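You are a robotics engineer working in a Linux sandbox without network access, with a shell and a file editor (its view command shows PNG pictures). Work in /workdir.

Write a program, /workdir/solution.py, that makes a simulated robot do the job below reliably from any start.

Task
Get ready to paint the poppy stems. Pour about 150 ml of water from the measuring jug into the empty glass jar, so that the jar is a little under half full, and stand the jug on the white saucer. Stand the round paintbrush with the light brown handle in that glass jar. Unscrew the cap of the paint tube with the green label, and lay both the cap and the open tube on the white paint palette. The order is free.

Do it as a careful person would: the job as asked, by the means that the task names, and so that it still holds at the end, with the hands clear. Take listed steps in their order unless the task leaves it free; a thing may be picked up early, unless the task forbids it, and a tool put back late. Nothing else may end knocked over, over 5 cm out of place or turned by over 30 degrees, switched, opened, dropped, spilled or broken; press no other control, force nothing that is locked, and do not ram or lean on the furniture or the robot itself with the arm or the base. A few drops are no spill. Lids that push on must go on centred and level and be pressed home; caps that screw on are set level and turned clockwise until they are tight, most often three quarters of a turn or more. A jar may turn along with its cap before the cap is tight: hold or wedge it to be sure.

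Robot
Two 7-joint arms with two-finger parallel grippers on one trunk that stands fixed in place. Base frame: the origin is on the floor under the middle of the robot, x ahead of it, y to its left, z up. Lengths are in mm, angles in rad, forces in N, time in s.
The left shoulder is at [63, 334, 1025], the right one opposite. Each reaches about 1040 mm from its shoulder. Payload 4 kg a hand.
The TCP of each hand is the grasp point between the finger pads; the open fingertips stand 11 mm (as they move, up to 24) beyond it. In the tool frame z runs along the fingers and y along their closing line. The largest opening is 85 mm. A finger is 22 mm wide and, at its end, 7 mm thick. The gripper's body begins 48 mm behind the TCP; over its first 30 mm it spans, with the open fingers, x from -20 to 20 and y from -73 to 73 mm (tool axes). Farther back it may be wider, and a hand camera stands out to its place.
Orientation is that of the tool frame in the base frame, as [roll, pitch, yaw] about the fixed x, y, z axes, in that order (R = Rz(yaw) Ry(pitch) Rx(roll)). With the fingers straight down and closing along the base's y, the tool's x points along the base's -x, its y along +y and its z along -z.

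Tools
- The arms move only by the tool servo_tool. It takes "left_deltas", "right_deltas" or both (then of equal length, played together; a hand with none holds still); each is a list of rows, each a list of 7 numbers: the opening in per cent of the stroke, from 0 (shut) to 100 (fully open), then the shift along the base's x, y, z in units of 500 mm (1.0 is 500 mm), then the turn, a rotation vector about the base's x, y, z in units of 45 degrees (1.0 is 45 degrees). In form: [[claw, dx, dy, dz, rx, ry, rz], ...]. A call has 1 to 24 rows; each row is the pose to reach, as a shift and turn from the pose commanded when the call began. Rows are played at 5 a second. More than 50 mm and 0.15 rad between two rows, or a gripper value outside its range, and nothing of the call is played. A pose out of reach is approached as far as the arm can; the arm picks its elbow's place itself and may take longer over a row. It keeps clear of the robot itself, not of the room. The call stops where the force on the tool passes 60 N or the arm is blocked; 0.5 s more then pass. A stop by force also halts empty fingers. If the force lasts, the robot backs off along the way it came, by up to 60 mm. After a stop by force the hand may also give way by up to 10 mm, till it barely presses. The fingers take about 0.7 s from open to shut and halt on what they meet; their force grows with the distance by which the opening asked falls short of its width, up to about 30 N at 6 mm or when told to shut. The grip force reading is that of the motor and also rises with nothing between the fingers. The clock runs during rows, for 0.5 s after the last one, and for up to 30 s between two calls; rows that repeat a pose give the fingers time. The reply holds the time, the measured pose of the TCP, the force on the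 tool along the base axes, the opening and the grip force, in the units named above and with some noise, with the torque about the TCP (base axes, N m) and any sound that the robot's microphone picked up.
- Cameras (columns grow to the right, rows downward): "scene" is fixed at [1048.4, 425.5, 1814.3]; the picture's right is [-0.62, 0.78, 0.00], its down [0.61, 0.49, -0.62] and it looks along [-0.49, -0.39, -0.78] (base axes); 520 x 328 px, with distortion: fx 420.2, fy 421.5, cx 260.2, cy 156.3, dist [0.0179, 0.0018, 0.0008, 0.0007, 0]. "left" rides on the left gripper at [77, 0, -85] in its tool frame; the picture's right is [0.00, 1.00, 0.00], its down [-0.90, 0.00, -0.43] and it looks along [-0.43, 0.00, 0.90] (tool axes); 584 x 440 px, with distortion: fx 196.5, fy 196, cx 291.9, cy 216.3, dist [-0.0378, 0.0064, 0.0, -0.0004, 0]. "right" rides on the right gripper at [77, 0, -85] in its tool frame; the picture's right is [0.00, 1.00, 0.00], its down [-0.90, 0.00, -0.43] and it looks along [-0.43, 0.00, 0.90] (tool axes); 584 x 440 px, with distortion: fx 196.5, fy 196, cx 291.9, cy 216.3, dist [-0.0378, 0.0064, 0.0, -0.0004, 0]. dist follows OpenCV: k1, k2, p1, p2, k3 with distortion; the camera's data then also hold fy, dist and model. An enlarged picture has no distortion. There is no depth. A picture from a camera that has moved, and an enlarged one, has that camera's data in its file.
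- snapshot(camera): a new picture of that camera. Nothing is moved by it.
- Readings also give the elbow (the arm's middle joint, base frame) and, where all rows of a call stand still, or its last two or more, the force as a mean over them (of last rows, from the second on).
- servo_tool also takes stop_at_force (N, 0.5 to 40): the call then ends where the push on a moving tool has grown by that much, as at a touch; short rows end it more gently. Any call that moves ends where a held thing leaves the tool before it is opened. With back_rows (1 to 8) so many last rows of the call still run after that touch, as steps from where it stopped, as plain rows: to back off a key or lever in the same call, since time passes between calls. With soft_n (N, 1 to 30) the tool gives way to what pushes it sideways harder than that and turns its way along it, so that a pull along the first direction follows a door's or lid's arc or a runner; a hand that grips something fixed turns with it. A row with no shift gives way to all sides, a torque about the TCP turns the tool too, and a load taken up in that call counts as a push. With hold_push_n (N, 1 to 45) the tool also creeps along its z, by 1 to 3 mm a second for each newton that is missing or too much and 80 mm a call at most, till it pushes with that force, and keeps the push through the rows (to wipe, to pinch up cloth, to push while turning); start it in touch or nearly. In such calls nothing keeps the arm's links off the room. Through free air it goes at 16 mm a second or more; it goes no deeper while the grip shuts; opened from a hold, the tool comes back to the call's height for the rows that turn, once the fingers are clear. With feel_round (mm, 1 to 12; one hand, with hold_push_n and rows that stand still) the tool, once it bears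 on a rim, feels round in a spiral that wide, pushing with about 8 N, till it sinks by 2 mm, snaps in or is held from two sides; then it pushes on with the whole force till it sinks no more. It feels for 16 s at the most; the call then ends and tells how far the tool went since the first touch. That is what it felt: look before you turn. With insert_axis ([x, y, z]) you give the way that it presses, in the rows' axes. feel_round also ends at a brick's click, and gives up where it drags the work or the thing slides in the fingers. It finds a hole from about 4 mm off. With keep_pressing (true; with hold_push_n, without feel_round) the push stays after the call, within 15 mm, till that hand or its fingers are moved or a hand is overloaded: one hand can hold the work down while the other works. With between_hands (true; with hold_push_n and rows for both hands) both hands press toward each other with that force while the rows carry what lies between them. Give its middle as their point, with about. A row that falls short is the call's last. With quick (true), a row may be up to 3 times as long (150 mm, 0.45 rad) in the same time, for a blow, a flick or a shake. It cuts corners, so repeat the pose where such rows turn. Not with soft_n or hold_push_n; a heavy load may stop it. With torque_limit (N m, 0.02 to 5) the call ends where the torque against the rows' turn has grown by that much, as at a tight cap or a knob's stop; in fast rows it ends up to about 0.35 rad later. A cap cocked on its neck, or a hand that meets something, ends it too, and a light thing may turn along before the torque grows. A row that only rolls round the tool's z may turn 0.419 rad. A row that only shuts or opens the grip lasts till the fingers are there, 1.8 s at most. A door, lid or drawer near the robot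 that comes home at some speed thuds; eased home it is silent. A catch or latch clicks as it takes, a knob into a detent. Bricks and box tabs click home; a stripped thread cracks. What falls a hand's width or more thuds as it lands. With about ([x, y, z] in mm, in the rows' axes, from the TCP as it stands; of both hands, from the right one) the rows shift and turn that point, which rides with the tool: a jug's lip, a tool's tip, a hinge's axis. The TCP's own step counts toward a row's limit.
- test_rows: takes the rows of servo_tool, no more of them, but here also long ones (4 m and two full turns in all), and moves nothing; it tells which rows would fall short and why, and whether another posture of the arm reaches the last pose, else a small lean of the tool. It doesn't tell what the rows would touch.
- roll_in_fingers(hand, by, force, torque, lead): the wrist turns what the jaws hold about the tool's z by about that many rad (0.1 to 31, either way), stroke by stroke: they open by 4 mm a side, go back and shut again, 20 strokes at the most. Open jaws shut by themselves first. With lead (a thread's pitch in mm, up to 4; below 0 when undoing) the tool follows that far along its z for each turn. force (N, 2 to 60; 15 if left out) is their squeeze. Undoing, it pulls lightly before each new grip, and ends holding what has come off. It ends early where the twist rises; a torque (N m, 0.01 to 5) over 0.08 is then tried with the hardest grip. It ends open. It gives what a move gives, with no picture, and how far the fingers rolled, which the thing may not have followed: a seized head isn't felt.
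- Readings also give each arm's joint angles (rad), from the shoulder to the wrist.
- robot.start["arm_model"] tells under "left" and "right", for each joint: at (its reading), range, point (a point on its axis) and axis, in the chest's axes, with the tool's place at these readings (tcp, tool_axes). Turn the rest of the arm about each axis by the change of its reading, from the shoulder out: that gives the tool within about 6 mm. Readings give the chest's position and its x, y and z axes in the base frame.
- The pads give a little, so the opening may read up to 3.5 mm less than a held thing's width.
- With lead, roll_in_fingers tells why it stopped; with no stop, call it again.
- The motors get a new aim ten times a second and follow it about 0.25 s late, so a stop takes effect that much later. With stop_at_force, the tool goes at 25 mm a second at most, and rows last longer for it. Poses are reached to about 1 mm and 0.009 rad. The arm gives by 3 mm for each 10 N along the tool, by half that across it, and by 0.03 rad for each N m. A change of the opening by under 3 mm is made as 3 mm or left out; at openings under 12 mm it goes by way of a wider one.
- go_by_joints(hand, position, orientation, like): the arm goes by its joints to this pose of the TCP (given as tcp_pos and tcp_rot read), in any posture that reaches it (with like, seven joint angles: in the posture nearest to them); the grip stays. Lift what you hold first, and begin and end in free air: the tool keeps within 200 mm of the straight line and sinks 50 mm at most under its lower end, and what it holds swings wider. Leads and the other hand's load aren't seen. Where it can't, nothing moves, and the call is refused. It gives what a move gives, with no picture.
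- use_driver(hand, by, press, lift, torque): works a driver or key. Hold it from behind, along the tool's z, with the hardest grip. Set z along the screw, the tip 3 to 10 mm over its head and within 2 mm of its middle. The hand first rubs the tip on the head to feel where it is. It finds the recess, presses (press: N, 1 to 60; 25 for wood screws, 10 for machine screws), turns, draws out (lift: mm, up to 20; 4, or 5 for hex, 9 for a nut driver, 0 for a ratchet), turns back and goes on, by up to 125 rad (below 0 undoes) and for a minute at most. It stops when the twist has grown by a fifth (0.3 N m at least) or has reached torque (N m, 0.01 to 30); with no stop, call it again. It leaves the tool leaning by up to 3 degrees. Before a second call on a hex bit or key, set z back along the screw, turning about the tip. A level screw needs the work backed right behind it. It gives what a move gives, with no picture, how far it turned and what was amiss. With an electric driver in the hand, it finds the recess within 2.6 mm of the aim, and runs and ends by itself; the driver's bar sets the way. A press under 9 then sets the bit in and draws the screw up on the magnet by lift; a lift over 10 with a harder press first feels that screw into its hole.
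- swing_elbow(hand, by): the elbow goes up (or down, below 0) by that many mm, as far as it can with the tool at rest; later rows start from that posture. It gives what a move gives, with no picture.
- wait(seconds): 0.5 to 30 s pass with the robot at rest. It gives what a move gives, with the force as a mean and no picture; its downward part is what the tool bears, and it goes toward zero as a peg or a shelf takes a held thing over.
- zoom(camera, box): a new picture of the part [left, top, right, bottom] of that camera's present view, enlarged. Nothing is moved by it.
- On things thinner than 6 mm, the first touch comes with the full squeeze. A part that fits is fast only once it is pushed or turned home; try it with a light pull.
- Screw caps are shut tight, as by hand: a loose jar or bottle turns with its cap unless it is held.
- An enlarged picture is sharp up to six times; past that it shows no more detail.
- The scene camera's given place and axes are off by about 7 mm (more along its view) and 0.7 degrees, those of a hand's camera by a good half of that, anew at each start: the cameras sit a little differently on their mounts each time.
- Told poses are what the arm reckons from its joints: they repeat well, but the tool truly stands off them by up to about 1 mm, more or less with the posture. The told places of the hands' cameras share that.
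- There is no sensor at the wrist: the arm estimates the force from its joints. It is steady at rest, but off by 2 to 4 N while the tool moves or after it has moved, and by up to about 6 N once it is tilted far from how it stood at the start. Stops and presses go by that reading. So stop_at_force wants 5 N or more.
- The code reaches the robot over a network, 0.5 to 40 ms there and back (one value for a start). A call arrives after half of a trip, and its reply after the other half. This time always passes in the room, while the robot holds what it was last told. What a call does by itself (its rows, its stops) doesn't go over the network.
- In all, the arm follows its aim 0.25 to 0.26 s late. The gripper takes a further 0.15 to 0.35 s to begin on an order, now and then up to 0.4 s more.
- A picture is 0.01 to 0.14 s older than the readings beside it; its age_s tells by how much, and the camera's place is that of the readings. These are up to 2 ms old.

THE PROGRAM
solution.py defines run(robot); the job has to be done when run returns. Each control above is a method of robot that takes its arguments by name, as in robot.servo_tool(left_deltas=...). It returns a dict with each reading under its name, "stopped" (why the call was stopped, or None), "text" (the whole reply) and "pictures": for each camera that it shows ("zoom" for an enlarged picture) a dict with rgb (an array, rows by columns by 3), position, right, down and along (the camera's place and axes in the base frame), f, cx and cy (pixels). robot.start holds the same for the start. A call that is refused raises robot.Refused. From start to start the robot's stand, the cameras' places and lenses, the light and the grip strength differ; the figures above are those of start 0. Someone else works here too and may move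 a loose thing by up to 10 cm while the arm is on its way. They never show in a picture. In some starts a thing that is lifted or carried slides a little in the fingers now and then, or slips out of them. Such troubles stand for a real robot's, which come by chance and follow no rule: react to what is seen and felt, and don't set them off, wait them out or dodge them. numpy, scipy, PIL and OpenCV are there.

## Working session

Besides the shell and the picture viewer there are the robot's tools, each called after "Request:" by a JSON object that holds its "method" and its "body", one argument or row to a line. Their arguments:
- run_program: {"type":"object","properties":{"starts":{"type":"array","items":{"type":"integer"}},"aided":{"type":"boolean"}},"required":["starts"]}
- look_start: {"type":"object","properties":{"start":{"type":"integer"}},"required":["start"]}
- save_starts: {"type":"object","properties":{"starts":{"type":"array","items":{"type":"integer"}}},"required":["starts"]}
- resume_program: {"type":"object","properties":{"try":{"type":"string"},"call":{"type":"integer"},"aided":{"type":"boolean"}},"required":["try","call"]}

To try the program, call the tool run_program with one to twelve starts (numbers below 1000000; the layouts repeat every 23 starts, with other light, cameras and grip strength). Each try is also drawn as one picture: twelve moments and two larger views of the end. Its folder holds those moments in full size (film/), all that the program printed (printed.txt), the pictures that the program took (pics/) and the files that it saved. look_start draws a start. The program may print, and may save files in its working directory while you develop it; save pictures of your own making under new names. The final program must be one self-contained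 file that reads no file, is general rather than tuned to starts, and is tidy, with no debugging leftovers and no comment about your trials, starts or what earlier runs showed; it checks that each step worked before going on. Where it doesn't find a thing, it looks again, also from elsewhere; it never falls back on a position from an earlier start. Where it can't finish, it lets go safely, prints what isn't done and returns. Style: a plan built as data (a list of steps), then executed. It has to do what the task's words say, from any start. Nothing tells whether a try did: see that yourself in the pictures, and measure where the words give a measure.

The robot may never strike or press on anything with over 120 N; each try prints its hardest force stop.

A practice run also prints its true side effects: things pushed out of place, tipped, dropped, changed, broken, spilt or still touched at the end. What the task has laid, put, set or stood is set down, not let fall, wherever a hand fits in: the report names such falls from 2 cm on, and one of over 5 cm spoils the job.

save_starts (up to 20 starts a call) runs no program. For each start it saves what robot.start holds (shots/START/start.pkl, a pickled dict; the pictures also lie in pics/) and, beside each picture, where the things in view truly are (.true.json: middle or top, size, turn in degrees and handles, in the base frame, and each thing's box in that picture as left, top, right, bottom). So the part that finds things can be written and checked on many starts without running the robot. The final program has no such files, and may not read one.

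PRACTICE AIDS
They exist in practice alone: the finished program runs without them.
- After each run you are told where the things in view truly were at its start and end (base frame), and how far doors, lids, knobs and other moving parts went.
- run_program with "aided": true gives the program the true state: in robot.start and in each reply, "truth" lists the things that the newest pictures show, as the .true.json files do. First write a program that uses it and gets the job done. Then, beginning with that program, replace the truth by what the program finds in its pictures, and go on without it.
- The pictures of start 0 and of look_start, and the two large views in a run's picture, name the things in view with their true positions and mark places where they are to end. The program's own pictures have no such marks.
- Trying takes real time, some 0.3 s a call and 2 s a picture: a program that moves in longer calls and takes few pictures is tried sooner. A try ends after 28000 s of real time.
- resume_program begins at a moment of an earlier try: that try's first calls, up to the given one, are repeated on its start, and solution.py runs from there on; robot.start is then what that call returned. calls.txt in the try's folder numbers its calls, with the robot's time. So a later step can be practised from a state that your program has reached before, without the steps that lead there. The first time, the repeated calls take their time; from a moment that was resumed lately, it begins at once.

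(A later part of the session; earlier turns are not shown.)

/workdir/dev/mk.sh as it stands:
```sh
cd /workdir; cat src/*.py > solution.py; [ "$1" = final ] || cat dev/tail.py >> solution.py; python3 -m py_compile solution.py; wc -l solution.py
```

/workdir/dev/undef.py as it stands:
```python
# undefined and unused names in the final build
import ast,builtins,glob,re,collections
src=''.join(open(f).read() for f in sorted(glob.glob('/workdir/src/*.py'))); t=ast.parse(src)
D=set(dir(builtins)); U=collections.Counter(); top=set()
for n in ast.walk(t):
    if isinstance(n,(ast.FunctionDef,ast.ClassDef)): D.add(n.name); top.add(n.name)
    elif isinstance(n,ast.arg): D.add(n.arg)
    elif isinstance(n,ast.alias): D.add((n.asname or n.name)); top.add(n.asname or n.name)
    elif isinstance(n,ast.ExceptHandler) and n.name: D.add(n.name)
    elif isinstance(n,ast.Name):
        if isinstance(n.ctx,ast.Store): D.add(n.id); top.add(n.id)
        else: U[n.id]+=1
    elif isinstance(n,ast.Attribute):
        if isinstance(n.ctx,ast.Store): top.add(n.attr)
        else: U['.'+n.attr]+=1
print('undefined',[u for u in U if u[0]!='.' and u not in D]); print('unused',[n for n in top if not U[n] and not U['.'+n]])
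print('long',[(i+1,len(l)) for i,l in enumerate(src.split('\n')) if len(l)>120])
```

```bash
cd /workdir && sed -n 45,75p runs/084_start1/log.txt | cut -c1-220; echo; sed -n 45,75p runs/084_start3/log.txt | cut -c1-220; cat src/g_water.py
```

```text
  level 031_pour_l 40.0 142.39
  follow 032_pour_r [0.46] [0.46] tcp [-77.0, 2.0, 112.0] err [-0.7  1.1  1.7] was [-0.7  1.1  1.7] tilt 61.9/62
  see 033_pour_l glass jar True 0.73 shift 2.2 err [1.  0.9 0.5] 0.0
  level 034_pour_l 43.0 153.94
take_jug 193.1 cpu 33
stand_jug 193.1 cpu 33
jump left 201.8 [443.0, 434.0, 1100.0] [-0.07, 0.2, 0.25, 1.47, -0.05, 1.48, -1.77] [142.0, 341.0, 1437.0]
  follow 035_stand_jug_r [0.51] [0.51] tcp [-77.0, 2.0, 112.0] err [ 0.  -0.7  1.5] was [ 0.  -0.7  1.5] tilt 0.2/1
INJECT drop_saucer5
  inhand 213.9 g jug [0.0, -61.0, 65.0] z 835.0 133.0 5 gap 74.4 0.0
  grip right 0.0 48.5 25.4
  see 036_stand_jug_r saucer True 0.8 shift 1.4 err [-1.  -1.9  0.5] 0.0
  stop 221.6 in row 5 (right hand): the force on the tool changed [677.0, -402.2, 896.2]
  inhand 223.3 g jug [0.0, -59.0, 64.0] z 835.0 133.0 2 gap 48.5 25.7
check_jug 228.0 cpu 33
jump right 234.7 [655.0, -442.0, 1054.0] [-0.16, 0.77, 0.08, 0.68, -0.05, 1.69, 0.02] [349.0, -383.0, 1326.0]
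  see 037_check_jug_r measuring jug True 0.46 shift 3.3 err [-3.1  0.2  9.5] 0.8
check_jug 234.7 cpu 34
jump right 235.9 [652.0, -441.0, 1054.0] [-0.16, 0.76, 0.08, 0.7, -0.05, 1.68, 0.02] [346.0, -381.0, 1329.0]
  see 038_check_jug_r measuring jug True 0.43 shift 0.4 err [-3.2  0.5  9.5] 0.9
jump right 238.8 [445.0, -369.0, 1100.0] [-0.13, 0.18, -0.04, 1.49, 0.01, 1.47, 0.1] [131.0, -345.0, 1439.0]
PRINT All done.

  see 030_pour_l glass jar True 0.79 shift 2.3 err [0.2 0.1 0.4] 0.0
  level 031_pour_l 40.5 144.32
take_jug 181.2 cpu 32
stand_jug 181.2 cpu 32
jump left 188.7 [441.0, 435.0, 1100.0] [-0.18, 0.19, 0.12, 1.47, -0.02, 1.48, -1.8] [140.0, 350.0, 1438.0]
  follow 032_stand_jug_r [0.51] [0.51] tcp [-76.0, -1.0, 113.0] err [ 3.4 -1.8  0.9] was [ 3.4 -1.8  0.9] tilt 0.1/0
INJECT drop_saucer35
  inhand 201.0 g jug [1.0, -63.0, 62.0] z 840.0 134.0 8 gap 73.1 0.3
  inhand 204.3 g jug [0.0, -57.0, 63.0] z 838.0 134.0 4 gap 49.0 20.6
MOVED 204.3 saucer [779.0, -409.0, 761.0] -90.0 -> [779.0, -408.0, 764.0] -90.0 7 tcp [441.0, 436.0, 1100.0] [704.0, -332.0, 900.0]
  grip right 0.0 49.0 20.6
MOVED 206.6 saucer [779.0, -408.0, 764.0] -90.0 -> [779.0, -409.0, 760.0] -90.0 0 tcp [441.0, 436.0, 1100.0] [728.0, -359.0, 900.0]
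  inhand 208.1 g jug [-1.0, -57.0, 67.0] z 836.0 133.0 4 gap 49.3 17.8
MOVED 208.1 saucer [779.0, -409.0, 760.0] -90.0 -> [782.0, -410.0, 760.0] -91.0 0 tcp [441.0, 436.0, 1100.0] [727.0, -358.0, 900.0]
  see 033_stand_jug_r saucer True 0.8 shift 1.0 err [0.7 1.1 0.4] 0.0
  stop 209.8 in row 6 (right hand): the force on the tool changed [728.3, -357.9, 896.8]
check_jug 215.2 cpu 33
jump right 222.2 [635.0, -394.0, 1024.0] [-0.14, 0.48, -0.04, 1.34, 0.02, 1.06, -0.02] [250.0, -362.0, 1399.0]
  see 034_check_jug_r measuring jug True 0.27 shift 4.7 err [1.8 3.9 9.4] 1.2
check_jug 222.2 cpu 33
jump right 223.6 [639.0, -393.0, 1024.0] [-0.07, 0.48, 0.07, 1.33, -0.04, 1.07, 0.03] [255.0, -349.0, 1397.0]
  see 035_check_jug_r measuring jug True 0.29 shift 0.5 err [2.  3.4 9.4] 1.7
jump right 225.6 [444.0, -367.0, 1100.0] [-0.12, 0.18, -0.02, 1.49, 0.0, 1.48, 0.1] [133.0, -344.0, 1439.0]
PRINT All done.


# ---------------------------------------------------------------- the steps: looking round

def look_round(studio):
    views = studio.first_views
    if views:
        studio.offset = 20 * heading(azimuth(studio.offset) + 135)
    for hand in (studio.left, studio.right):
        views[hand], middle = studio.survey(hand)
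        hand.mount_error, table = calibrate(views[hand], middle)
    studio.table = table
    for thing in (studio.jug, studio.jar, studio.saucer, studio.tube, studio.brush, studio.palette):
        hand = studio.left if thing is studio.palette else studio.right
        for score, guess in locate(views[hand], thing.shape, table)[:1]:
            if score > thing.shape.least / 2:
                thing.at = guess


def find_saucer(studio):
    studio.find(studio.saucer, studio.right)


# ---------------------------------------------------------------- the steps: water

WANTED = 150
FILL_DOUBT = 40       # by how much the jug's fill may be misjudged
POUR_TOWARD, WATCH_TOWARD = 100, (-35, -55)
CARRY_HEIGHT = 36
# One finger goes inside the jug's wall, the other outside its handle.
JUG_GRASP, JUG_GAP = hand_down((-77.5, 0, 112), -90), 49


def take_jug(studio):
    hand, jug = studio.right, studio.jug
    if hand.has(jug):
        return
    put_back(studio, hand)
    studio.rest(studio.left)
    studio.find(studio.jar, hand)
    view = studio.find(jug, hand)
    jug.at = JUG_TOP.best(view, jug.at @ turn(np.arange(0, 360, 1.5)[:, None] * Z), 2)
    if studio.in_jug is None:
        studio.in_jug = jug_volume(jug_level(view, jug.at))
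    level = level_in_jug(studio.in_jug)
    jug.shape = jug_shape(level)
    jug.at = fit([(view, jug.shape)], jug.at, jug.shape.spread(1.5))
    grasp = studio.reach_for(jug, hand, JUG_GRASP, 66, 110, jug_from_handle(level))
    if hand.move(grasp, speed=25, touch=10):
        raise Failed("a finger met the jug's rim")
    hand.grip(0)
    if abs(hand.gap - JUG_GAP) > 3:
        raise Failed(f"the fingers closed to {hand.gap} mm, not on the jug's wall and handle")
    studio.lift(hand, jug, CARRY_HEIGHT)
    follow_jug(hand)


def follow_jug(hand):
    """See how the jug hangs in the fingers; if it hangs low and could be set down, it has to be taken anew."""
    view = hand.look(carry(hand.held, JUG_HEIGHT * Z), 400)
    hand.follow([(view, jug_from(hand.seen_from(hand.held)))], (1.5, 1, 4, 1.5, 1.5, 1), slides=(0, 10, 20, 30))
    if inverse(hand.hold)[2, 3] > JUG_GRASP[2, 3] + 14 and hand.held[2, 2] > 0.95:
        hand.secure = False
        raise Failed("the jug has slid down in the fingers")


def carry_jug(studio, goal):
    """Move the upright jug to the goal pose; it goes over the jar only if it can't pass it."""
    hand = studio.right
    start = hand.held
    shift, spin = difference(start, goal)
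    shares = np.linspace(0, 1, int(max(np.linalg.norm(shift) / 14, np.linalg.norm(spin) / 4)) + 3)
    way = [pose(place(start) + s * shift) @ turn(s * spin) @ pose(axes=start[:3, :3])
           for s in shares ** 2 * (3 - 2 * shares)]
    room = min(apart(carry(jug, point), place(studio.jar.at)) - radius
               for jug in way for point, radius in ((0 * X, 54), (-90 * X, 15)))
    rise = (JAR_HEIGHT + 15 - CARRY_HEIGHT) * Z * (room < JAR_RADIUS + 5)
    if rise.any():
        hand.shift(rise, speed=60)
    hand.servo([pose(rise) @ jug @ inverse(hand.hold) for jug in way])
    hand.move(goal @ inverse(hand.hold), speed=60)
    hand.check_load()


def pouring(studio, tilt):
    """The jug's pose at this tilt: its lip comes over the jar's mouth and sinks as it tilts."""
    ahead = np.interp(tilt, [0, 30, 48], [-52, -30, -8])
    over = np.interp(tilt, [0, 30, 48, 60], [JUG_HEIGHT + CARRY_HEIGHT - JAR_HEIGHT, 47, 26, 18])
    return (pose(place(studio.jar.at)) @ turn(POUR_TOWARD * Z) @ pose((ahead, 0, JAR_HEIGHT + over))
            @ turn(tilt * Y) @ pose((-JUG_SPOUT, 0, -JUG_HEIGHT)))


def tilt_jug(studio, end, speed):
    hand = studio.right
    start = np.degrees(np.arccos(min(1, hand.held[2, 2])))
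    tilts = np.linspace(start, end, int(abs(end - start) / speed / ROW_TIME) + 2)[1:]
    hand.servo([pouring(studio, tilt) @ inverse(hand.hold) for tilt in tilts])


def watch_jar(studio, height=50, distance=260, toward=WATCH_TOWARD[0]):
    """Put the left camera where it sees the jar from the side; tell whether the jar is still there."""
    hand = studio.left
    studio.travel(hand, hand.facing(place(studio.jar.at) + height * Z, distance, toward, 52, toward))
    return sees_jar(studio, hand)


def sees_jar(studio, hand):
    return studio.still_there(studio.jar, hand, jar_from(hand.seen_from(studio.jar.at)), within=9)


def bring_jug_to_jar(studio):
    if not watch_jar(studio):
        studio.find(studio.jar, studio.left)
    carry_jug(studio, pouring(studio, 0))
    if not watch_jar(studio):
        raise Failed("the jar is not seen in front of the jug")
    follow_jug(studio.right)


def read_jar(studio):
    """Note how much water the jar holds; only a little may pass unseen."""
    for toward in WATCH_TOWARD:
        if not watch_jar(studio, toward=toward):
            raise Failed("the jar is no longer under the jug's lip")
        level = jar_level(studio.left.picture(JAR, studio.jar.at), studio.jar.at)
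        if level is not None:
            studio.in_jar = jar_volume(level)
        if level is not None or studio.in_jar < 50:
            return
    raise Failed("no water is seen in the jar")


def pour(studio):
    """Pour in small portions, and read the level in the jar after each."""
    total = studio.in_jug + studio.in_jar
    kept = studio.in_jug + FILL_DOUBT     # what the jug should hold after a portion
    try:
        tilt_jug(studio, tilt_to_retain(kept + 110), 10)
        for _ in range(10):
            read_jar(studio)
            if studio.in_jar > WANTED - 7:
                return
            follow_jug(studio.right)
            kept -= min(0.8 * (WANTED - studio.in_jar) + 2, 50)
            tilt = tilt_to_retain(kept)
            tilt_jug(studio, tilt, 3)
            studio.link.call("wait", seconds=2.5)
            tilt_jug(studio, tilt - 4, 4)
            studio.link.call("wait", seconds=1.5)
            studio.in_jar = max(studio.in_jar, total - kept - FILL_DOUBT)
        raise Failed(f"the jar holds only {studio.in_jar:.0f} ml")
    finally:
        studio.in_jug = total - studio.in_jar
        studio.jug.shape = jug_shape(level_in_jug(studio.in_jug))
        tilt_jug(studio, 0, 10)


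def stand_jug(studio):
    hand, saucer = studio.right, studio.saucer
    studio.rest(studio.left)
    follow_jug(hand)
    for toward in (-45, -25, -5):
        over = pose(place(saucer.at) + CARRY_HEIGHT * Z) @ turn(toward * Z)
        if hand.postures(over @ inverse(hand.hold)):
            break
    carry_jug(studio, over)
    if not studio.still_there(saucer, hand, saucer_from(hand.seen_from(saucer.at)), share=1, within=8):
        put_back(studio, hand)
        studio.find(saucer, hand)
        raise Failed("the saucer was not under the jug")
    studio.set_down(hand, CARRY_HEIGHT - SAUCER_FLOOR, studio.table + SAUCER_FLOOR, 66)


def check_jug(studio):
    studio.find(studio.jug, studio.right)
    if apart(place(studio.jug.at), place(studio.saucer.at)) > 15:
        raise Failed("the jug does not stand in the middle of the saucer")
```

```bash
cd /workdir && cat src/e_robot.py src/f_studio.py
```

```text
# ---------------------------------------------------------------- the robot

STROKE = 85          # the largest opening
FINGERTIPS = 23      # beyond the TCP, with the fingers nearly shut
ROW_TIME = 0.2


class Arm:
    """The kinematics of one arm."""

    def __init__(self, start, side):
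        model = start["arm_model"][side]
        chest = pose(start["chest position"], np.transpose(start["chest axes"]))
        self.zero, self.limits = np.array(model["at"]), np.array(model["range"])
        self.points = carry(chest, model["point"])
        self.axes = np.array([unit(chest[:3, :3] @ axis) for axis in model["axis"]])
        self.tool = chest @ frame(model["tcp"], model["tool_axes"][2], np.array(model["tool_axes"][0]))
        self.shoulder = self.points[1]

    def forward(self, joints):
        """The tool's pose, and a point and the direction of each joint's axis."""
        total, points, axes = np.eye(4), [], []
        for point, axis, angle in zip(self.points, self.axes, joints - self.zero):
            points.append(carry(total, point))
            axes.append(total[:3, :3] @ axis)
            spin = cv2.Rodrigues(axis * angle)[0]
            total = total @ pose(point - spin @ point, spin)
        return total @ self.tool, np.array(points), np.array(axes)

    def solve(self, target, like):
        joints = like
        for _ in range(40):
            tool, points, axes = self.forward(joints)
            shift, spin = difference(tool, target)
            error = np.r_[shift / 300, np.radians(spin)]
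            jacobian = np.vstack([np.cross(axes, place(tool) - points).T / 300, axes.T])
            back = jacobian.T @ inverse(jacobian @ jacobian.T + 1e-4 * np.eye(6))
            change = back @ error + 0.3 * (np.eye(7) - back @ jacobian) @ (like - joints)
            joints = np.clip(joints + change / max(1, abs(change).max() / 0.4), *self.limits.T)
        return joints if np.linalg.norm(error) < 0.005 else None

    def postures(self, target, now):
        """Joint angles that reach the target, the most comfortable first, with their costs."""
        wrist = place(target) - 310 * target[:3, 2] - self.shoulder
        found = []
        for roll, spin in ((0, 0), (0, 2.4), (1.3, 0), (1.3, 2.4), (1.3, -2.4),
                           (0, -2.4), (-1.3, 0), (-1.3, -2.4), (-1.3, 2.4)):
            joints = self.solve(target, np.array([-np.radians(azimuth(wrist)), 0.6, 0, 1.2, roll, 1.3, spin]))
            if joints is not None:
                room = np.minimum(joints - self.limits[:, 0], self.limits[:, 1] - joints)
                elbow_out = abs(self.forward(joints)[1][3, 1]) - abs(self.shoulder[1])
                cost = (8 * np.sum(np.maximum(0, 0.5 - room) ** 2) + 0.05 * np.sum((joints - now) ** 2)
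                        + 0.5 * joints[2] ** 2 + 0.1 * joints[4] ** 2 + 0.1 * max(0, elbow_out - 95))
                found.append((cost, joints))
        return sorted(found, key=lambda pair: pair[0])


class Link:
    """The robot and its newest readings."""

    def __init__(self, robot):
        self.robot, self.readings = robot, robot.start

    def call(self, name, **arguments):
        try:
            reply = getattr(self.robot, name)(**arguments)
        except self.robot.Refused as refusal:
            raise Failed(f"{name} was refused: {refusal}") from refusal
        if "left_tcp_pos" in reply:
            self.readings = reply
        return reply


class Hand:
    """One arm with its gripper and its camera."""

    def __init__(self, link, side):
        self.link, self.side = link, side
        self.arm = Arm(link.robot.start, side)
        self.mount_error = np.zeros(6)
        self.lens = View(link.robot.start["pictures"][side], self.pose, self.mount_error)
        self.opening = STROKE
        self.load = None      # the thing that it holds
        self.hold = None      # the pose of that in the tool's frame
        self.taken = None     # that pose when it was taken
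        self.width = None     # the gap that it left between the fingers
        self.secure = False   # and whether it is known to sit well

    def reading(self, name):
        return self.link.readings[f"{self.side}_{name}"]

    @property
    def pose(self):
        return pose(self.reading("tcp_pos"), Rotation.from_euler("xyz", self.reading("tcp_rot")).as_matrix())

    @property
    def camera(self):
        return self.pose @ self.lens.mount

    @property
    def gap(self):
        return self.reading("finger_gap")

    @property
    def squeeze(self):
        return self.reading("finger_force")

    def postures(self, target):
        return self.arm.postures(target, np.array(self.reading("joint angles")))

    def servo(self, poses, touch=None, dips=0):
        """Play one row for each pose, its opening lessened by its dip. Tells whether it ended in a touch."""
        aims = list(zip(poses, np.broadcast_to(self.opening - np.array(dips), len(poses))))
        options = {"stop_at_force": touch} if touch else {}
        origin = self.pose
        while aims:
            part, aims = aims[:24], aims[24:]
            changes = ((opening, *difference(origin, target)) for target, opening in part)
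            rows = [np.r_[100 * opening / STROKE, shift / 500, spin / 45].tolist() for opening, shift, spin in changes]
            stopped = self.link.call("servo_tool", **{f"{self.side}_deltas": rows}, **options)["stopped"]
            if stopped and touch and "as much as was asked" in stopped:
                return True
            if stopped:
                raise Failed(stopped.split(";")[0])
            origin = part[-1][0]
        return False

    def move(self, target, speed=150, spin_speed=30, touch=None):
        """Go straight to the target. Tells whether the move ended in a touch."""
        origin = self.pose
        shift, spin = difference(origin, target)
        rows = int(max(np.linalg.norm(shift) / speed, np.linalg.norm(spin) / spin_speed) / ROW_TIME) + 1
        shares = np.r_[np.arange(1, rows + 1) / rows, 1]
        return self.servo([pose(place(origin) + s * shift) @ turn(s * spin) @ pose(axes=origin[:3, :3])
                           for s in shares], touch)

    def shift(self, by, **options):
        return self.move(pose(by) @ self.pose, **options)

    def swing(self, target):
        """Go to the target by the joints; both ends have to lie in free air."""
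        trouble = Failed(f"the {self.side} arm can't reach {place(target).round()}")
        angles = Rotation.from_matrix(target[:3, :3]).as_euler("xyz")
        for _, joints in self.postures(target)[:3]:
            try:
                reply = self.link.call("go_by_joints", hand=self.side, position=place(target).tolist(),
                                       orientation=angles.tolist(), like=joints.tolist())
            except Failed as refusal:
                trouble = refusal
                continue
            if reply["stopped"]:
                raise Failed(reply["stopped"].split(";")[0])
            return
        raise trouble

    def grip(self, opening):
        self.opening = float(np.clip(opening, 0, STROKE))
        self.servo([self.pose] * 4)

    def pinch(self, width, lightest, firmest):
        """Close on a soft thing with a light squeeze.

        An opening that stays under the thing's width is followed up with more force, so the
        fingers dip under it only for a moment. Meanwhile the hand sinks by a full millimetre
        in every row, because a row that only shuts would last longer.
        """
        grasp, dip = self.pose, 1.5
        for _ in range(14):
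            self.opening = width + 6
            self.servo([pose(4 * Z) @ grasp] * 3)
            self.opening = width
            self.servo([pose(-drop * Z) @ self.pose for drop in (1, 2, 3, 4)], dips=(dip, dip, 0, 0))
            self.opening = self.gap
            if lightest <= self.squeeze <= firmest:
                return
            dip = np.clip(dip + (0.4 if self.squeeze < lightest else -0.4), 1, 3)
        raise Failed(f"no light grip came about: {self.squeeze} N at {self.gap} mm")

    def take(self, thing, hold):
        self.load, self.hold, self.taken, self.width, self.secure = thing, hold, hold, self.gap, True

    def has(self, thing):
        return self.load is thing and self.secure

    def holds(self):
        return self.load is not None and self.gap > max(self.width - 5, self.width / 2) and self.squeeze > 0.9

    def check_load(self):
        if not self.holds():
            raise Failed(f"the {self.load.name} did not stay in the fingers")

    @property
    def held(self):
        return self.pose @ self.hold

    def follow(self, sightings, spread, slides=(0,), slack=0):
        """See how the load sits between the pads now, and note it if it has moved by more than the slack.

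        The fits begin at these slides down the pads.
        """
        self.check_load()
        score = lambda p: np.mean([shape.score(view, p) for view, shape in sightings])
        down = np.cross(self.pose[:3, 1], unit(np.cross(self.pose[:3, 1], Z)))
        found = max((fit(sightings, pose(slide * down) @ self.pose @ self.taken, spread, self.pose @ pose(12 * Z))
                     for slide in slides), key=score)
        if any(shape.score(view, found) < shape.least / 2 for view, shape in sightings):
            self.secure = False
            raise Failed(f"the {self.load.name} is not seen in the fingers")
        points = np.vstack([shape.points for _, shape in sightings])
        shift = np.linalg.norm(carry(found, points) - carry(self.held, points), axis=1).mean()
        if shift > slack and score(found) > score(self.held) + 0.08:
            self.hold = inverse(self.pose) @ found

    def release(self, opening, support):
        """Let go of the load, which stands on something at this height."""
        self.load.at, self.load = levelled(self.held, support), None
        self.grip(opening)

    def look(self, point=None, span=None):
        """A picture of what lies clear of the fingers, or of a span about a point."""
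        size = np.array(self.lens.image.shape[1::-1])
        if point is None:
            corner, extent = size * [0.2, 0], size * [0.6, 0.57]
        else:
            local = carry(inverse(self.camera), point)
            depth = max(local[2], 30)
            extent = size * np.clip(span * self.lens.focal / depth / size[0], 1 / 6, 1)
            corner = np.clip(self.lens.centre + self.lens.focal * local[:2] / depth - extent / 2, 0, size - extent)
        box = np.floor(np.r_[corner, corner + extent]).tolist()
        return View(self.link.call("zoom", camera=self.side, box=box)["pictures"]["zoom"], self.pose, self.mount_error)

    def picture(self, shape, at):
        """A picture of the place where the shape is thought to be."""
        middle = shape.points[:, 2].max() / 2 * Z
        return self.look(carry(at, middle), 3 * np.linalg.norm(shape.points - middle, axis=1).max() + 50)

    def seen_from(self, at):
        """Where the camera is in the frame of a thing at this pose."""
        return carry(inverse(at), place(self.camera))

    def facing(self, point, distance, camera_side, lean=0, toward=0):
        """The tool's pose that puts the camera at this distance from the point, along the fingers."""
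        tool = hand_down((0, 0, 0), camera_side, lean, toward)
        return pose(point - carry(tool, place(self.lens.mount) + distance * Z)) @ tool


# ---------------------------------------------------------------- finding and carrying

DESK_HEIGHT = 750     # only to aim the first pictures; the table's height is then measured
HEADROOM = 215        # the height over the table at which a hand clears everything
# The survey of each hand: (ahead, sideways) of its shoulder, camera side, lean, lean toward.
SURVEYS = {
    "right": [(640, 0, 0, 0, 0), (560, 80, 90, 25, -90), (460, 60, 165, 0, 0),
              (560, 130, -90, 20, -20), (580, 270, 0, 0, 0)],
    "left": [(560, 0, 0, 0, 0), (500, -80, -90, 25, 90), (410, -60, 165, 0, 0), (500, -130, 90, 25, 0)],
}


@dataclass(eq=False)
class Thing:
    name: str
    shape: Shape                  # what it looks like now
    at: np.ndarray = None         # where it was last seen or let go


class Studio:
    """The two hands, the things of the task, and how much water is where."""

    def __init__(self, robot):
        self.link = Link(robot)
        self.left, self.right = Hand(self.link, "left"), Hand(self.link, "right")
        self.table = DESK_HEIGHT
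        self.offset = np.zeros(3)     # of the surveys; it changes if one has to be made from elsewhere
        self.first_views = {}
        self.jug, self.jar = Thing("measuring jug", jug_shape(46)), Thing("glass jar", JAR)
        self.saucer, self.palette = Thing("saucer", SAUCER), Thing("palette", PALETTE)
        self.tube, self.cap = Thing("paint tube", TUBE), Thing("cap", CAP)
        self.brush = Thing("paintbrush", BRUSH)
        self.in_jug, self.in_jar = None, 0.0

    def travel(self, hand, target, hanging=0):
        """Rise, swing over everything and come down to the target."""
        raised = lambda p: pose(max(0, self.table + HEADROOM + hanging - p[2, 3]) * Z) @ p
        shift, spin = difference(hand.pose, target)
        if np.linalg.norm(shift) < 1.5 and np.linalg.norm(spin) < 1:
            return
        if hand.pose[2, 3] < raised(hand.pose)[2, 3] - 5:
            hand.move(raised(hand.pose))
        hand.swing(raised(target))
        if target[2, 3] < hand.pose[2, 3] - 2:
            hand.move(target, speed=120)

    def rest(self, hand):
        """Take the hand out of the other's way; one that holds the jug is never swung."""
        outward = np.sign(hand.arm.shoulder[1])
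        if hand.load is not self.jug:
            self.travel(hand, hand_down(hand.arm.shoulder + (380, 30 + 70 * outward, 75), 60 + 60 * outward))

    def survey(self, hand):
        """Views of this hand's half of the table from several sides, and the middle of that."""
        self.rest(self.left if hand is self.right else self.right)
        views, aims = [], []
        for ahead, sideways, *attitude in SURVEYS[hand.side]:
            aims.append(np.r_[hand.arm.shoulder[:2] + (ahead, sideways), self.table] + self.offset)
            self.travel(hand, hand.facing(aims[-1], 425, *attitude))
            views.append(hand.look())
        return views, np.mean(aims, 0)

    def above(self, hand, point, distance=300):
        """Bring the camera over the point, leaning only as far as the arm's reach demands."""
        outward = azimuth(point - hand.arm.shoulder)
        for lean in (0, 15, 30, 45):
            target = hand.facing(point, distance, outward, lean, outward)
            if any(cost < 2 for cost, _ in hand.postures(target)):
                break
        self.travel(hand, target)

    def guesses(self, thing, hand):
        """Where to look for a thing: where it was, then round there, then all over the table."""
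        def likely(views):
            found = locate(views, thing.shape, self.table)
            return [guess for score, guess in found[:2] if score > thing.shape.least / 2]

        if thing.at is not None:
            yield thing.at
            self.above(hand, place(thing.at), 420)
            yield from likely([hand.look(place(thing.at), 520)])
        yield from likely(self.survey(hand)[0])

    def find(self, thing, hand):
        """Look at the thing from close above, note where it is and return that view."""
        for guess in self.guesses(thing, hand):
            self.above(hand, place(guess), thing.shape.distance)
            view = hand.picture(thing.shape, guess)
            found = seen(thing.shape, view, guess)
            if found is not None:
                thing.at = found
                return view
        raise Failed(f"the {thing.name} was not found")

    def still_there(self, thing, hand, looks=None, share=0.7, within=5):
        """Whether the hand, from where it is, sees the thing where it was."""
        found = seen(looks or thing.shape, hand.picture(thing.shape, thing.at), thing.at, share)
        return found is not None and apart(place(found), place(thing.at)) < within

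    def feel_down(self, hand, thing, grasp, doubt=7):
        """Lower the open fingers round a flat thing, and ease off if they touch its support."""
        target = thing.at @ grasp
        if hand.move(pose(doubt * Z) @ target, speed=25, touch=7):
            raise Failed(f"a finger came down on something beside the {thing.name}")
        if hand.move(pose(-(doubt + 3) * Z) @ target, speed=10, touch=6):
            hand.shift(1.2 * Z)
            thing.at = hand.pose @ inverse(grasp)
        else:
            hand.move(target)

    def reach_for(self, thing, hand, grasp, opening, standoff, looks=None):
        """Bring the open fingers over the thing, make sure that it is still there, and return the grasp."""
        hand.grip(opening)
        target = thing.at @ grasp
        self.travel(hand, pose(standoff * Z) @ target)
        if not self.still_there(thing, hand, looks):
            raise Failed(f"the {thing.name} is no longer where it was")
        hand.move(pose(35 * Z) @ target, speed=80)
        return target

    def lift(self, hand, thing, height):
        """Take the gripped thing up, and make sure that it came along."""
        hand.take(thing, inverse(hand.pose) @ thing.at)
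        hand.shift(height * Z, speed=45)
        hand.check_load()

    def landing(self, thing, at):
        """How a thing that fell from this pose most likely lies."""
        on_saucer = self.saucer.at is not None and apart(place(at), place(self.saucer.at)) < SAUCER_RADIUS
        return levelled(at, self.table + (SAUCER_FLOOR + 3 if on_saucer else thing.shape.lift / 2))

    def recover(self):
        """After a failed step: note what has left the fingers, and open those that are down and hold nothing."""
        for hand in (self.left, self.right):
            thing = hand.load
            if thing is not None and not hand.holds():
                thing.at, hand.load = self.landing(thing, hand.held), None
            if hand.load is None and hand.pose[2, 3] < self.table + HEADROOM:
                hand.grip(max(hand.opening, hand.gap + 16 * (hand.squeeze > 0.9)))

    def set_down(self, hand, drop, support, opening):
        """Lower the load by about this drop, till it or the fingertips bear on the support; let go and rise."""
        hand.check_load()
        if not hand.shift(-(drop + 12) * Z, speed=12, touch=7):
            raise Failed(f"no support was felt under the {hand.load.name}")
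        hand.shift(0.7 * Z)
        hand.release(opening, support)
        hand.shift(80 * Z, speed=80)
```

```bash
cd /workdir && cat src/h_tube.py src/i_brush.py src/j_plan.py
```

```text
# ---------------------------------------------------------------- the steps: tube and cap

TUBE_LEAN, TUBE_WIDTH = 20, 20
TUBE_GRASP = hand_down((15, 0, TUBE_AXIS), 0, TUBE_LEAN, 0) @ pose(-19 * Z)
GENTLE = 3.9, 6.2     # the squeeze, in N, that holds the tube and presses no paint out
CAP_DEPTH = 18.5      # from the TCP to the middle of the held cap
CAP_SEAT = frame((TUBE_CAP, 0, 8.3), (-1, 0, -0.05), Z)     # the cap's middle, with z into the tube


def take_tube(studio):
    hand, tube = studio.right, studio.tube
    if hand.has(tube):
        return
    put_back(studio, hand)
    studio.rest(studio.left)
    studio.find(tube, hand)
    studio.reach_for(tube, hand, TUBE_GRASP, 32, 70)
    studio.feel_down(hand, tube, TUBE_GRASP, doubt=7 + abs(tube.at[2, 3] - studio.table))
    hand.pinch(TUBE_WIDTH, *GENTLE)
    studio.lift(hand, tube, 40)


def unscrew_cap(studio):
    left, right = studio.left, studio.right
    at_cap = lambda back: right.held @ CAP_SEAT @ pose(-(CAP_DEPTH + back) * Z)
    studio.travel(right, hand_down((520, 0, studio.table + 190), 90, 32 + TUBE_LEAN, 90))
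    right.check_load()
    left.grip(30)
    studio.travel(left, at_cap(130))
    left.move(at_cap(30))
    sightings = [(right.look(carry(right.held, (5, 0, 9)), 130), TUBE),
                 (left.look(place(right.held @ CAP_SEAT), 70), TUBE_END)]
    right.follow(sightings, (3.5, 1.2, 3.5, 1.5, 3.5, 1.5), slack=4.5)
    left.move(at_cap(20), speed=50)
    if left.move(at_cap(0), speed=20, touch=7):
        raise Failed("a finger met the tube on the way to the cap")
    for _ in range(3):
        studio.link.call("roll_in_fingers", hand="left", by=-14, force=12, lead=-1.5)
        if left.gap < 14:
            break
    if not 9 < left.gap < 14:
        raise Failed(f"the fingers stand at {left.gap} mm, not on a cap that has come off")
    left.opening, studio.cap.at = 0, studio.tube.at
    left.take(studio.cap, frame((CAP_DEPTH + 5) * Z, -Z, X))
    with suppress(Failed):      # the readings tell afterwards which hand holds what
        left.shift(-75 * left.pose[:3, 2], speed=40)
        left.move(at_cap(140))
    if not right.holds():
        return_tube(studio)
        raise Failed("the tube went along with its cap")
    studio.tube.shape = OPEN_TUBE


def return_tube(studio):
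    """Lay the closed tube, which the left hand has by its cap, back; it folds flat as its tail lands."""
    left, right = studio.left, studio.right
    right.load = None
    studio.rest(right)
    studio.travel(left, pose(55 * Z) @ studio.tube.at @ CAP_SEAT @ turn(-35 * Y) @ pose(-CAP_DEPTH * Z))
    studio.set_down(left, 55, studio.table, 30)


def mixing_spot(studio, across, area=0):
    """A point on one of the palette's two mixing areas; 0 is the one farther from the robot."""
    spots = [carry(studio.palette.at, (across, y, PALETTE_FLOOR)) for y in (58, -58)]
    return sorted(spots, key=lambda spot: -spot[0])[area]


def find_cap(studio):
    """A cap that is not where it was let go may lie any way up; it is told by being new on the table."""
    hand, cap = studio.left, studio.cap
    if cap.at is not None:
        studio.above(hand, place(cap.at), CAP.distance)
        if studio.still_there(cap, hand, share=1, within=8):
            return
    point = newcomer(studio.first_views[hand], *studio.survey(hand))
    if point is None:
        raise Failed("the cap was not found")
    cap.at = pose(np.r_[point[:2], studio.table + 7])


def take_cap(studio):
    hand, cap = studio.left, studio.cap
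    if hand.has(cap):
        return
    cap.at = None
    find_cap(studio)
    grasp = hand_down(FINGERTIPS * Z, azimuth(place(cap.at) - hand.arm.shoulder))
    hand.grip(32)
    studio.travel(hand, pose(35 * Z) @ cap.at @ grasp)
    studio.feel_down(hand, cap, grasp, doubt=12)
    hand.grip(0)
    if not 9 < hand.gap < 16:
        raise Failed(f"the fingers closed to {hand.gap} mm, not on the cap")
    studio.lift(hand, cap, 40)


def lay_on_palette(studio, hand, target, opening):
    studio.travel(hand, pose(110 * Z) @ target)
    if not studio.still_there(studio.palette, hand, share=0.5, within=15):
        raise Failed("the palette is no longer where it was")
    hand.move(pose(16 * Z) @ target, speed=60)
    studio.set_down(hand, 16, studio.table + PALETTE_FLOOR, opening)


def lay_cap(studio):
    studio.find(studio.palette, studio.left)
    lay_on_palette(studio, studio.left, hand_down(mixing_spot(studio, -35) + (CAP_DEPTH + 5) * Z, 0), 26)


def check_on_palette(studio, thing):
    studio.find(studio.palette, studio.left)
    across, along, _ = carry(inverse(studio.palette.at), place(thing.at))
    if abs(across) > 100 or abs(along) > 140:
        raise Failed(f"the {thing.name} does not lie on the palette")


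def check_cap(studio):
    find_cap(studio)
    check_on_palette(studio, studio.cap)


def lay_tube(studio):
    hand = studio.right
    if apart(place(hand.pose), place(studio.palette.at)) < 250:
        studio.rest(hand)
    studio.find(studio.palette, studio.left)
    studio.rest(studio.left)
    spot = mixing_spot(studio, 58)
    outward = azimuth(spot - hand.arm.shoulder)
    target = hand_down(spot + 10 * heading(outward) + 8.5 * Z, outward, 30, outward) @ pose(-19 * Z)
    lay_on_palette(studio, hand, target, 32)


def check_tube(studio):
    studio.rest(studio.right)
    studio.find(studio.tube, studio.left)
    check_on_palette(studio, studio.tube)


# ---------------------------------------------------------------- the steps: brush

BRUSH_GRASP = hand_down((-58, 0, FINGERTIPS), 180)
BRUSH_LEAN, BRUSH_TOWARD = 27, 60


def take_brush(studio):
    hand, brush = studio.right, studio.brush
    if hand.has(brush):
        return
    put_back(studio, hand)
    studio.rest(studio.left)
    studio.find(brush, hand)
    studio.reach_for(brush, hand, BRUSH_GRASP, 24, 70)
    studio.feel_down(hand, brush, BRUSH_GRASP)
    hand.grip(0)
    if not 2 < hand.gap < 8:
        raise Failed(f"the fingers closed to {hand.gap} mm, not on the brush's handle")
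    studio.lift(hand, brush, 40)


def leaning(studio, toward, lean, tip):
    """The brush's pose over or in the jar; the tip is given by how far back and how high it is."""
    return (pose(place(studio.jar.at)) @ turn(np.multiply.outer(toward + 180, Z)) @ pose((tip[0], 0, tip[1]))
            @ turn((90 - lean) * Y) @ pose((-BRUSH_HALF, 0, -BRUSH_AXIS)))


def stand_brush(studio):
    hand, eye = studio.right, studio.left
    holding = lambda *tip: leaning(studio, BRUSH_TOWARD, BRUSH_LEAN, tip) @ inverse(hand.hold)
    studio.rest(eye)
    studio.find(studio.jar, hand)
    studio.travel(hand, holding(0, JAR_HEIGHT + 25), hanging=60)
    watch_jar(studio, 150, 330)
    hand.follow([(eye.look(place(hand.held), 260), brush_from(eye.seen_from(hand.held)))],
                (3.5, 0, 3.5, 0, 3.5, 0), slides=(0, 10))
    hand.move(holding(0, JAR_HEIGHT + 10), speed=50)
    if not sees_jar(studio, eye):
        raise Failed("the jar is not seen under the brush")
    hand.move(holding(8, 75), speed=50)
    hand.move(holding(22, 20), speed=50)
    hand.move(holding(28, 5), speed=15, touch=6)
    hand.release(26, studio.table)
    hand.shift(-70 * hand.pose[:3, 2], speed=70)


def check_brush(studio):
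    hand = studio.right
    studio.rest(studio.left)
    studio.find(studio.jar, hand)
    view = hand.look(place(studio.jar.at) + JAR_HEIGHT * Z, 200)
    tried = leaning(studio, np.arange(0, 360, 2), 32, (31, 5))
    found = fit([(view, BRUSH)], BRUSH.best(view, tried, 2.5), (2, 3, 2, 0, 2, 3))
    if BRUSH.score(view, found) < 0.3:
        raise Failed("the brush is not seen in the jar")


# ---------------------------------------------------------------- the steps: letting go

def put_back(studio, hand):
    """Set what the hand still holds down where it was taken from; a jug that hangs loose, where it is."""
    thing = hand.load
    if thing is None:
        return
    if thing is not studio.jug:
        studio.travel(hand, pose(CARRY_HEIGHT * Z) @ thing.at @ inverse(hand.hold))
    elif hand.secure:
        carry_jug(studio, pose(CARRY_HEIGHT * Z) @ thing.at)
    studio.set_down(hand, CARRY_HEIGHT + 10, thing.at[2, 3], hand.gap + 16)


def clear_hands(studio):
    for hand in (studio.right, studio.left):
        put_back(studio, hand)
        studio.rest(hand)


# ---------------------------------------------------------------- the plan

ATTEMPTS = 6


@dataclass(frozen=True)
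class Job:
    """Steps toward one goal. If one fails they begin again; what is still held isn't taken anew."""
    goal: str
    steps: tuple
    check: tuple = ()     # looks that show the goal to hold; they are repeated at the end
    needs: tuple = ()     # the goals that have to be reached first


LOOKED, OPENED = "the table is looked over", "the green tube is open"
PLAN = [
    Job(LOOKED, (look_round,)),
    Job("the saucer is found", (find_saucer,), needs=(LOOKED,)),
    Job("150 ml of water are in the jar", (take_jug, bring_jug_to_jar, pour), needs=(LOOKED,)),
    Job("the jug stands on the saucer", (take_jug, stand_jug), (check_jug,), (LOOKED, "the saucer is found")),
    Job(OPENED, (take_tube, unscrew_cap), needs=(LOOKED,)),
    Job("the cap is on the palette", (take_cap, lay_cap), (check_cap,), (OPENED,)),
    Job("the open tube is on the palette", (take_tube, lay_tube), (check_tube,), (OPENED,)),
    Job("the brush stands in the jar", (take_brush, stand_brush), (check_brush,), (LOOKED,)),
]
CLOSING = Job("the hands are clear", (clear_hands,))


def attempt(steps, studio):
    """Run the steps, and tell whether all of them worked; a fit that has no solution raises a ValueError."""
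    try:
        for step in steps:
            step(studio)
        return True
    except (Failed, ValueError) as trouble:
        print(f"{step.__name__}: {trouble}")
    try:
        studio.recover()
    except Failed as trouble:
        print(f"recover: {trouble}")
    return False


def carry_out(job, studio):
    return any(attempt(job.steps + job.check, studio) for _ in range(ATTEMPTS))


def run(robot):
    studio, missed = Studio(robot), []
    for job in PLAN:
        if set(job.needs) & set(missed) or not carry_out(job, studio):
            missed.append(job.goal)
    for job in PLAN[:-1]:
        if job.goal not in missed and not attempt(job.check, studio) and not carry_out(job, studio):
            missed.append(job.goal)
    if not carry_out(CLOSING, studio):
        missed.append(CLOSING.goal)
    print("Not done: " + "; ".join(missed) if missed else "All done.")
```

```bash
cd /workdir && bash dev/mk.sh final && cmp solution.py dev/final_v3.py && echo same_as_v3 && python3 dev/undef.py
```

```text
1391 solution.py
same_as_v3
undefined []
unused ['__init__', '_', 'run']
long []
```

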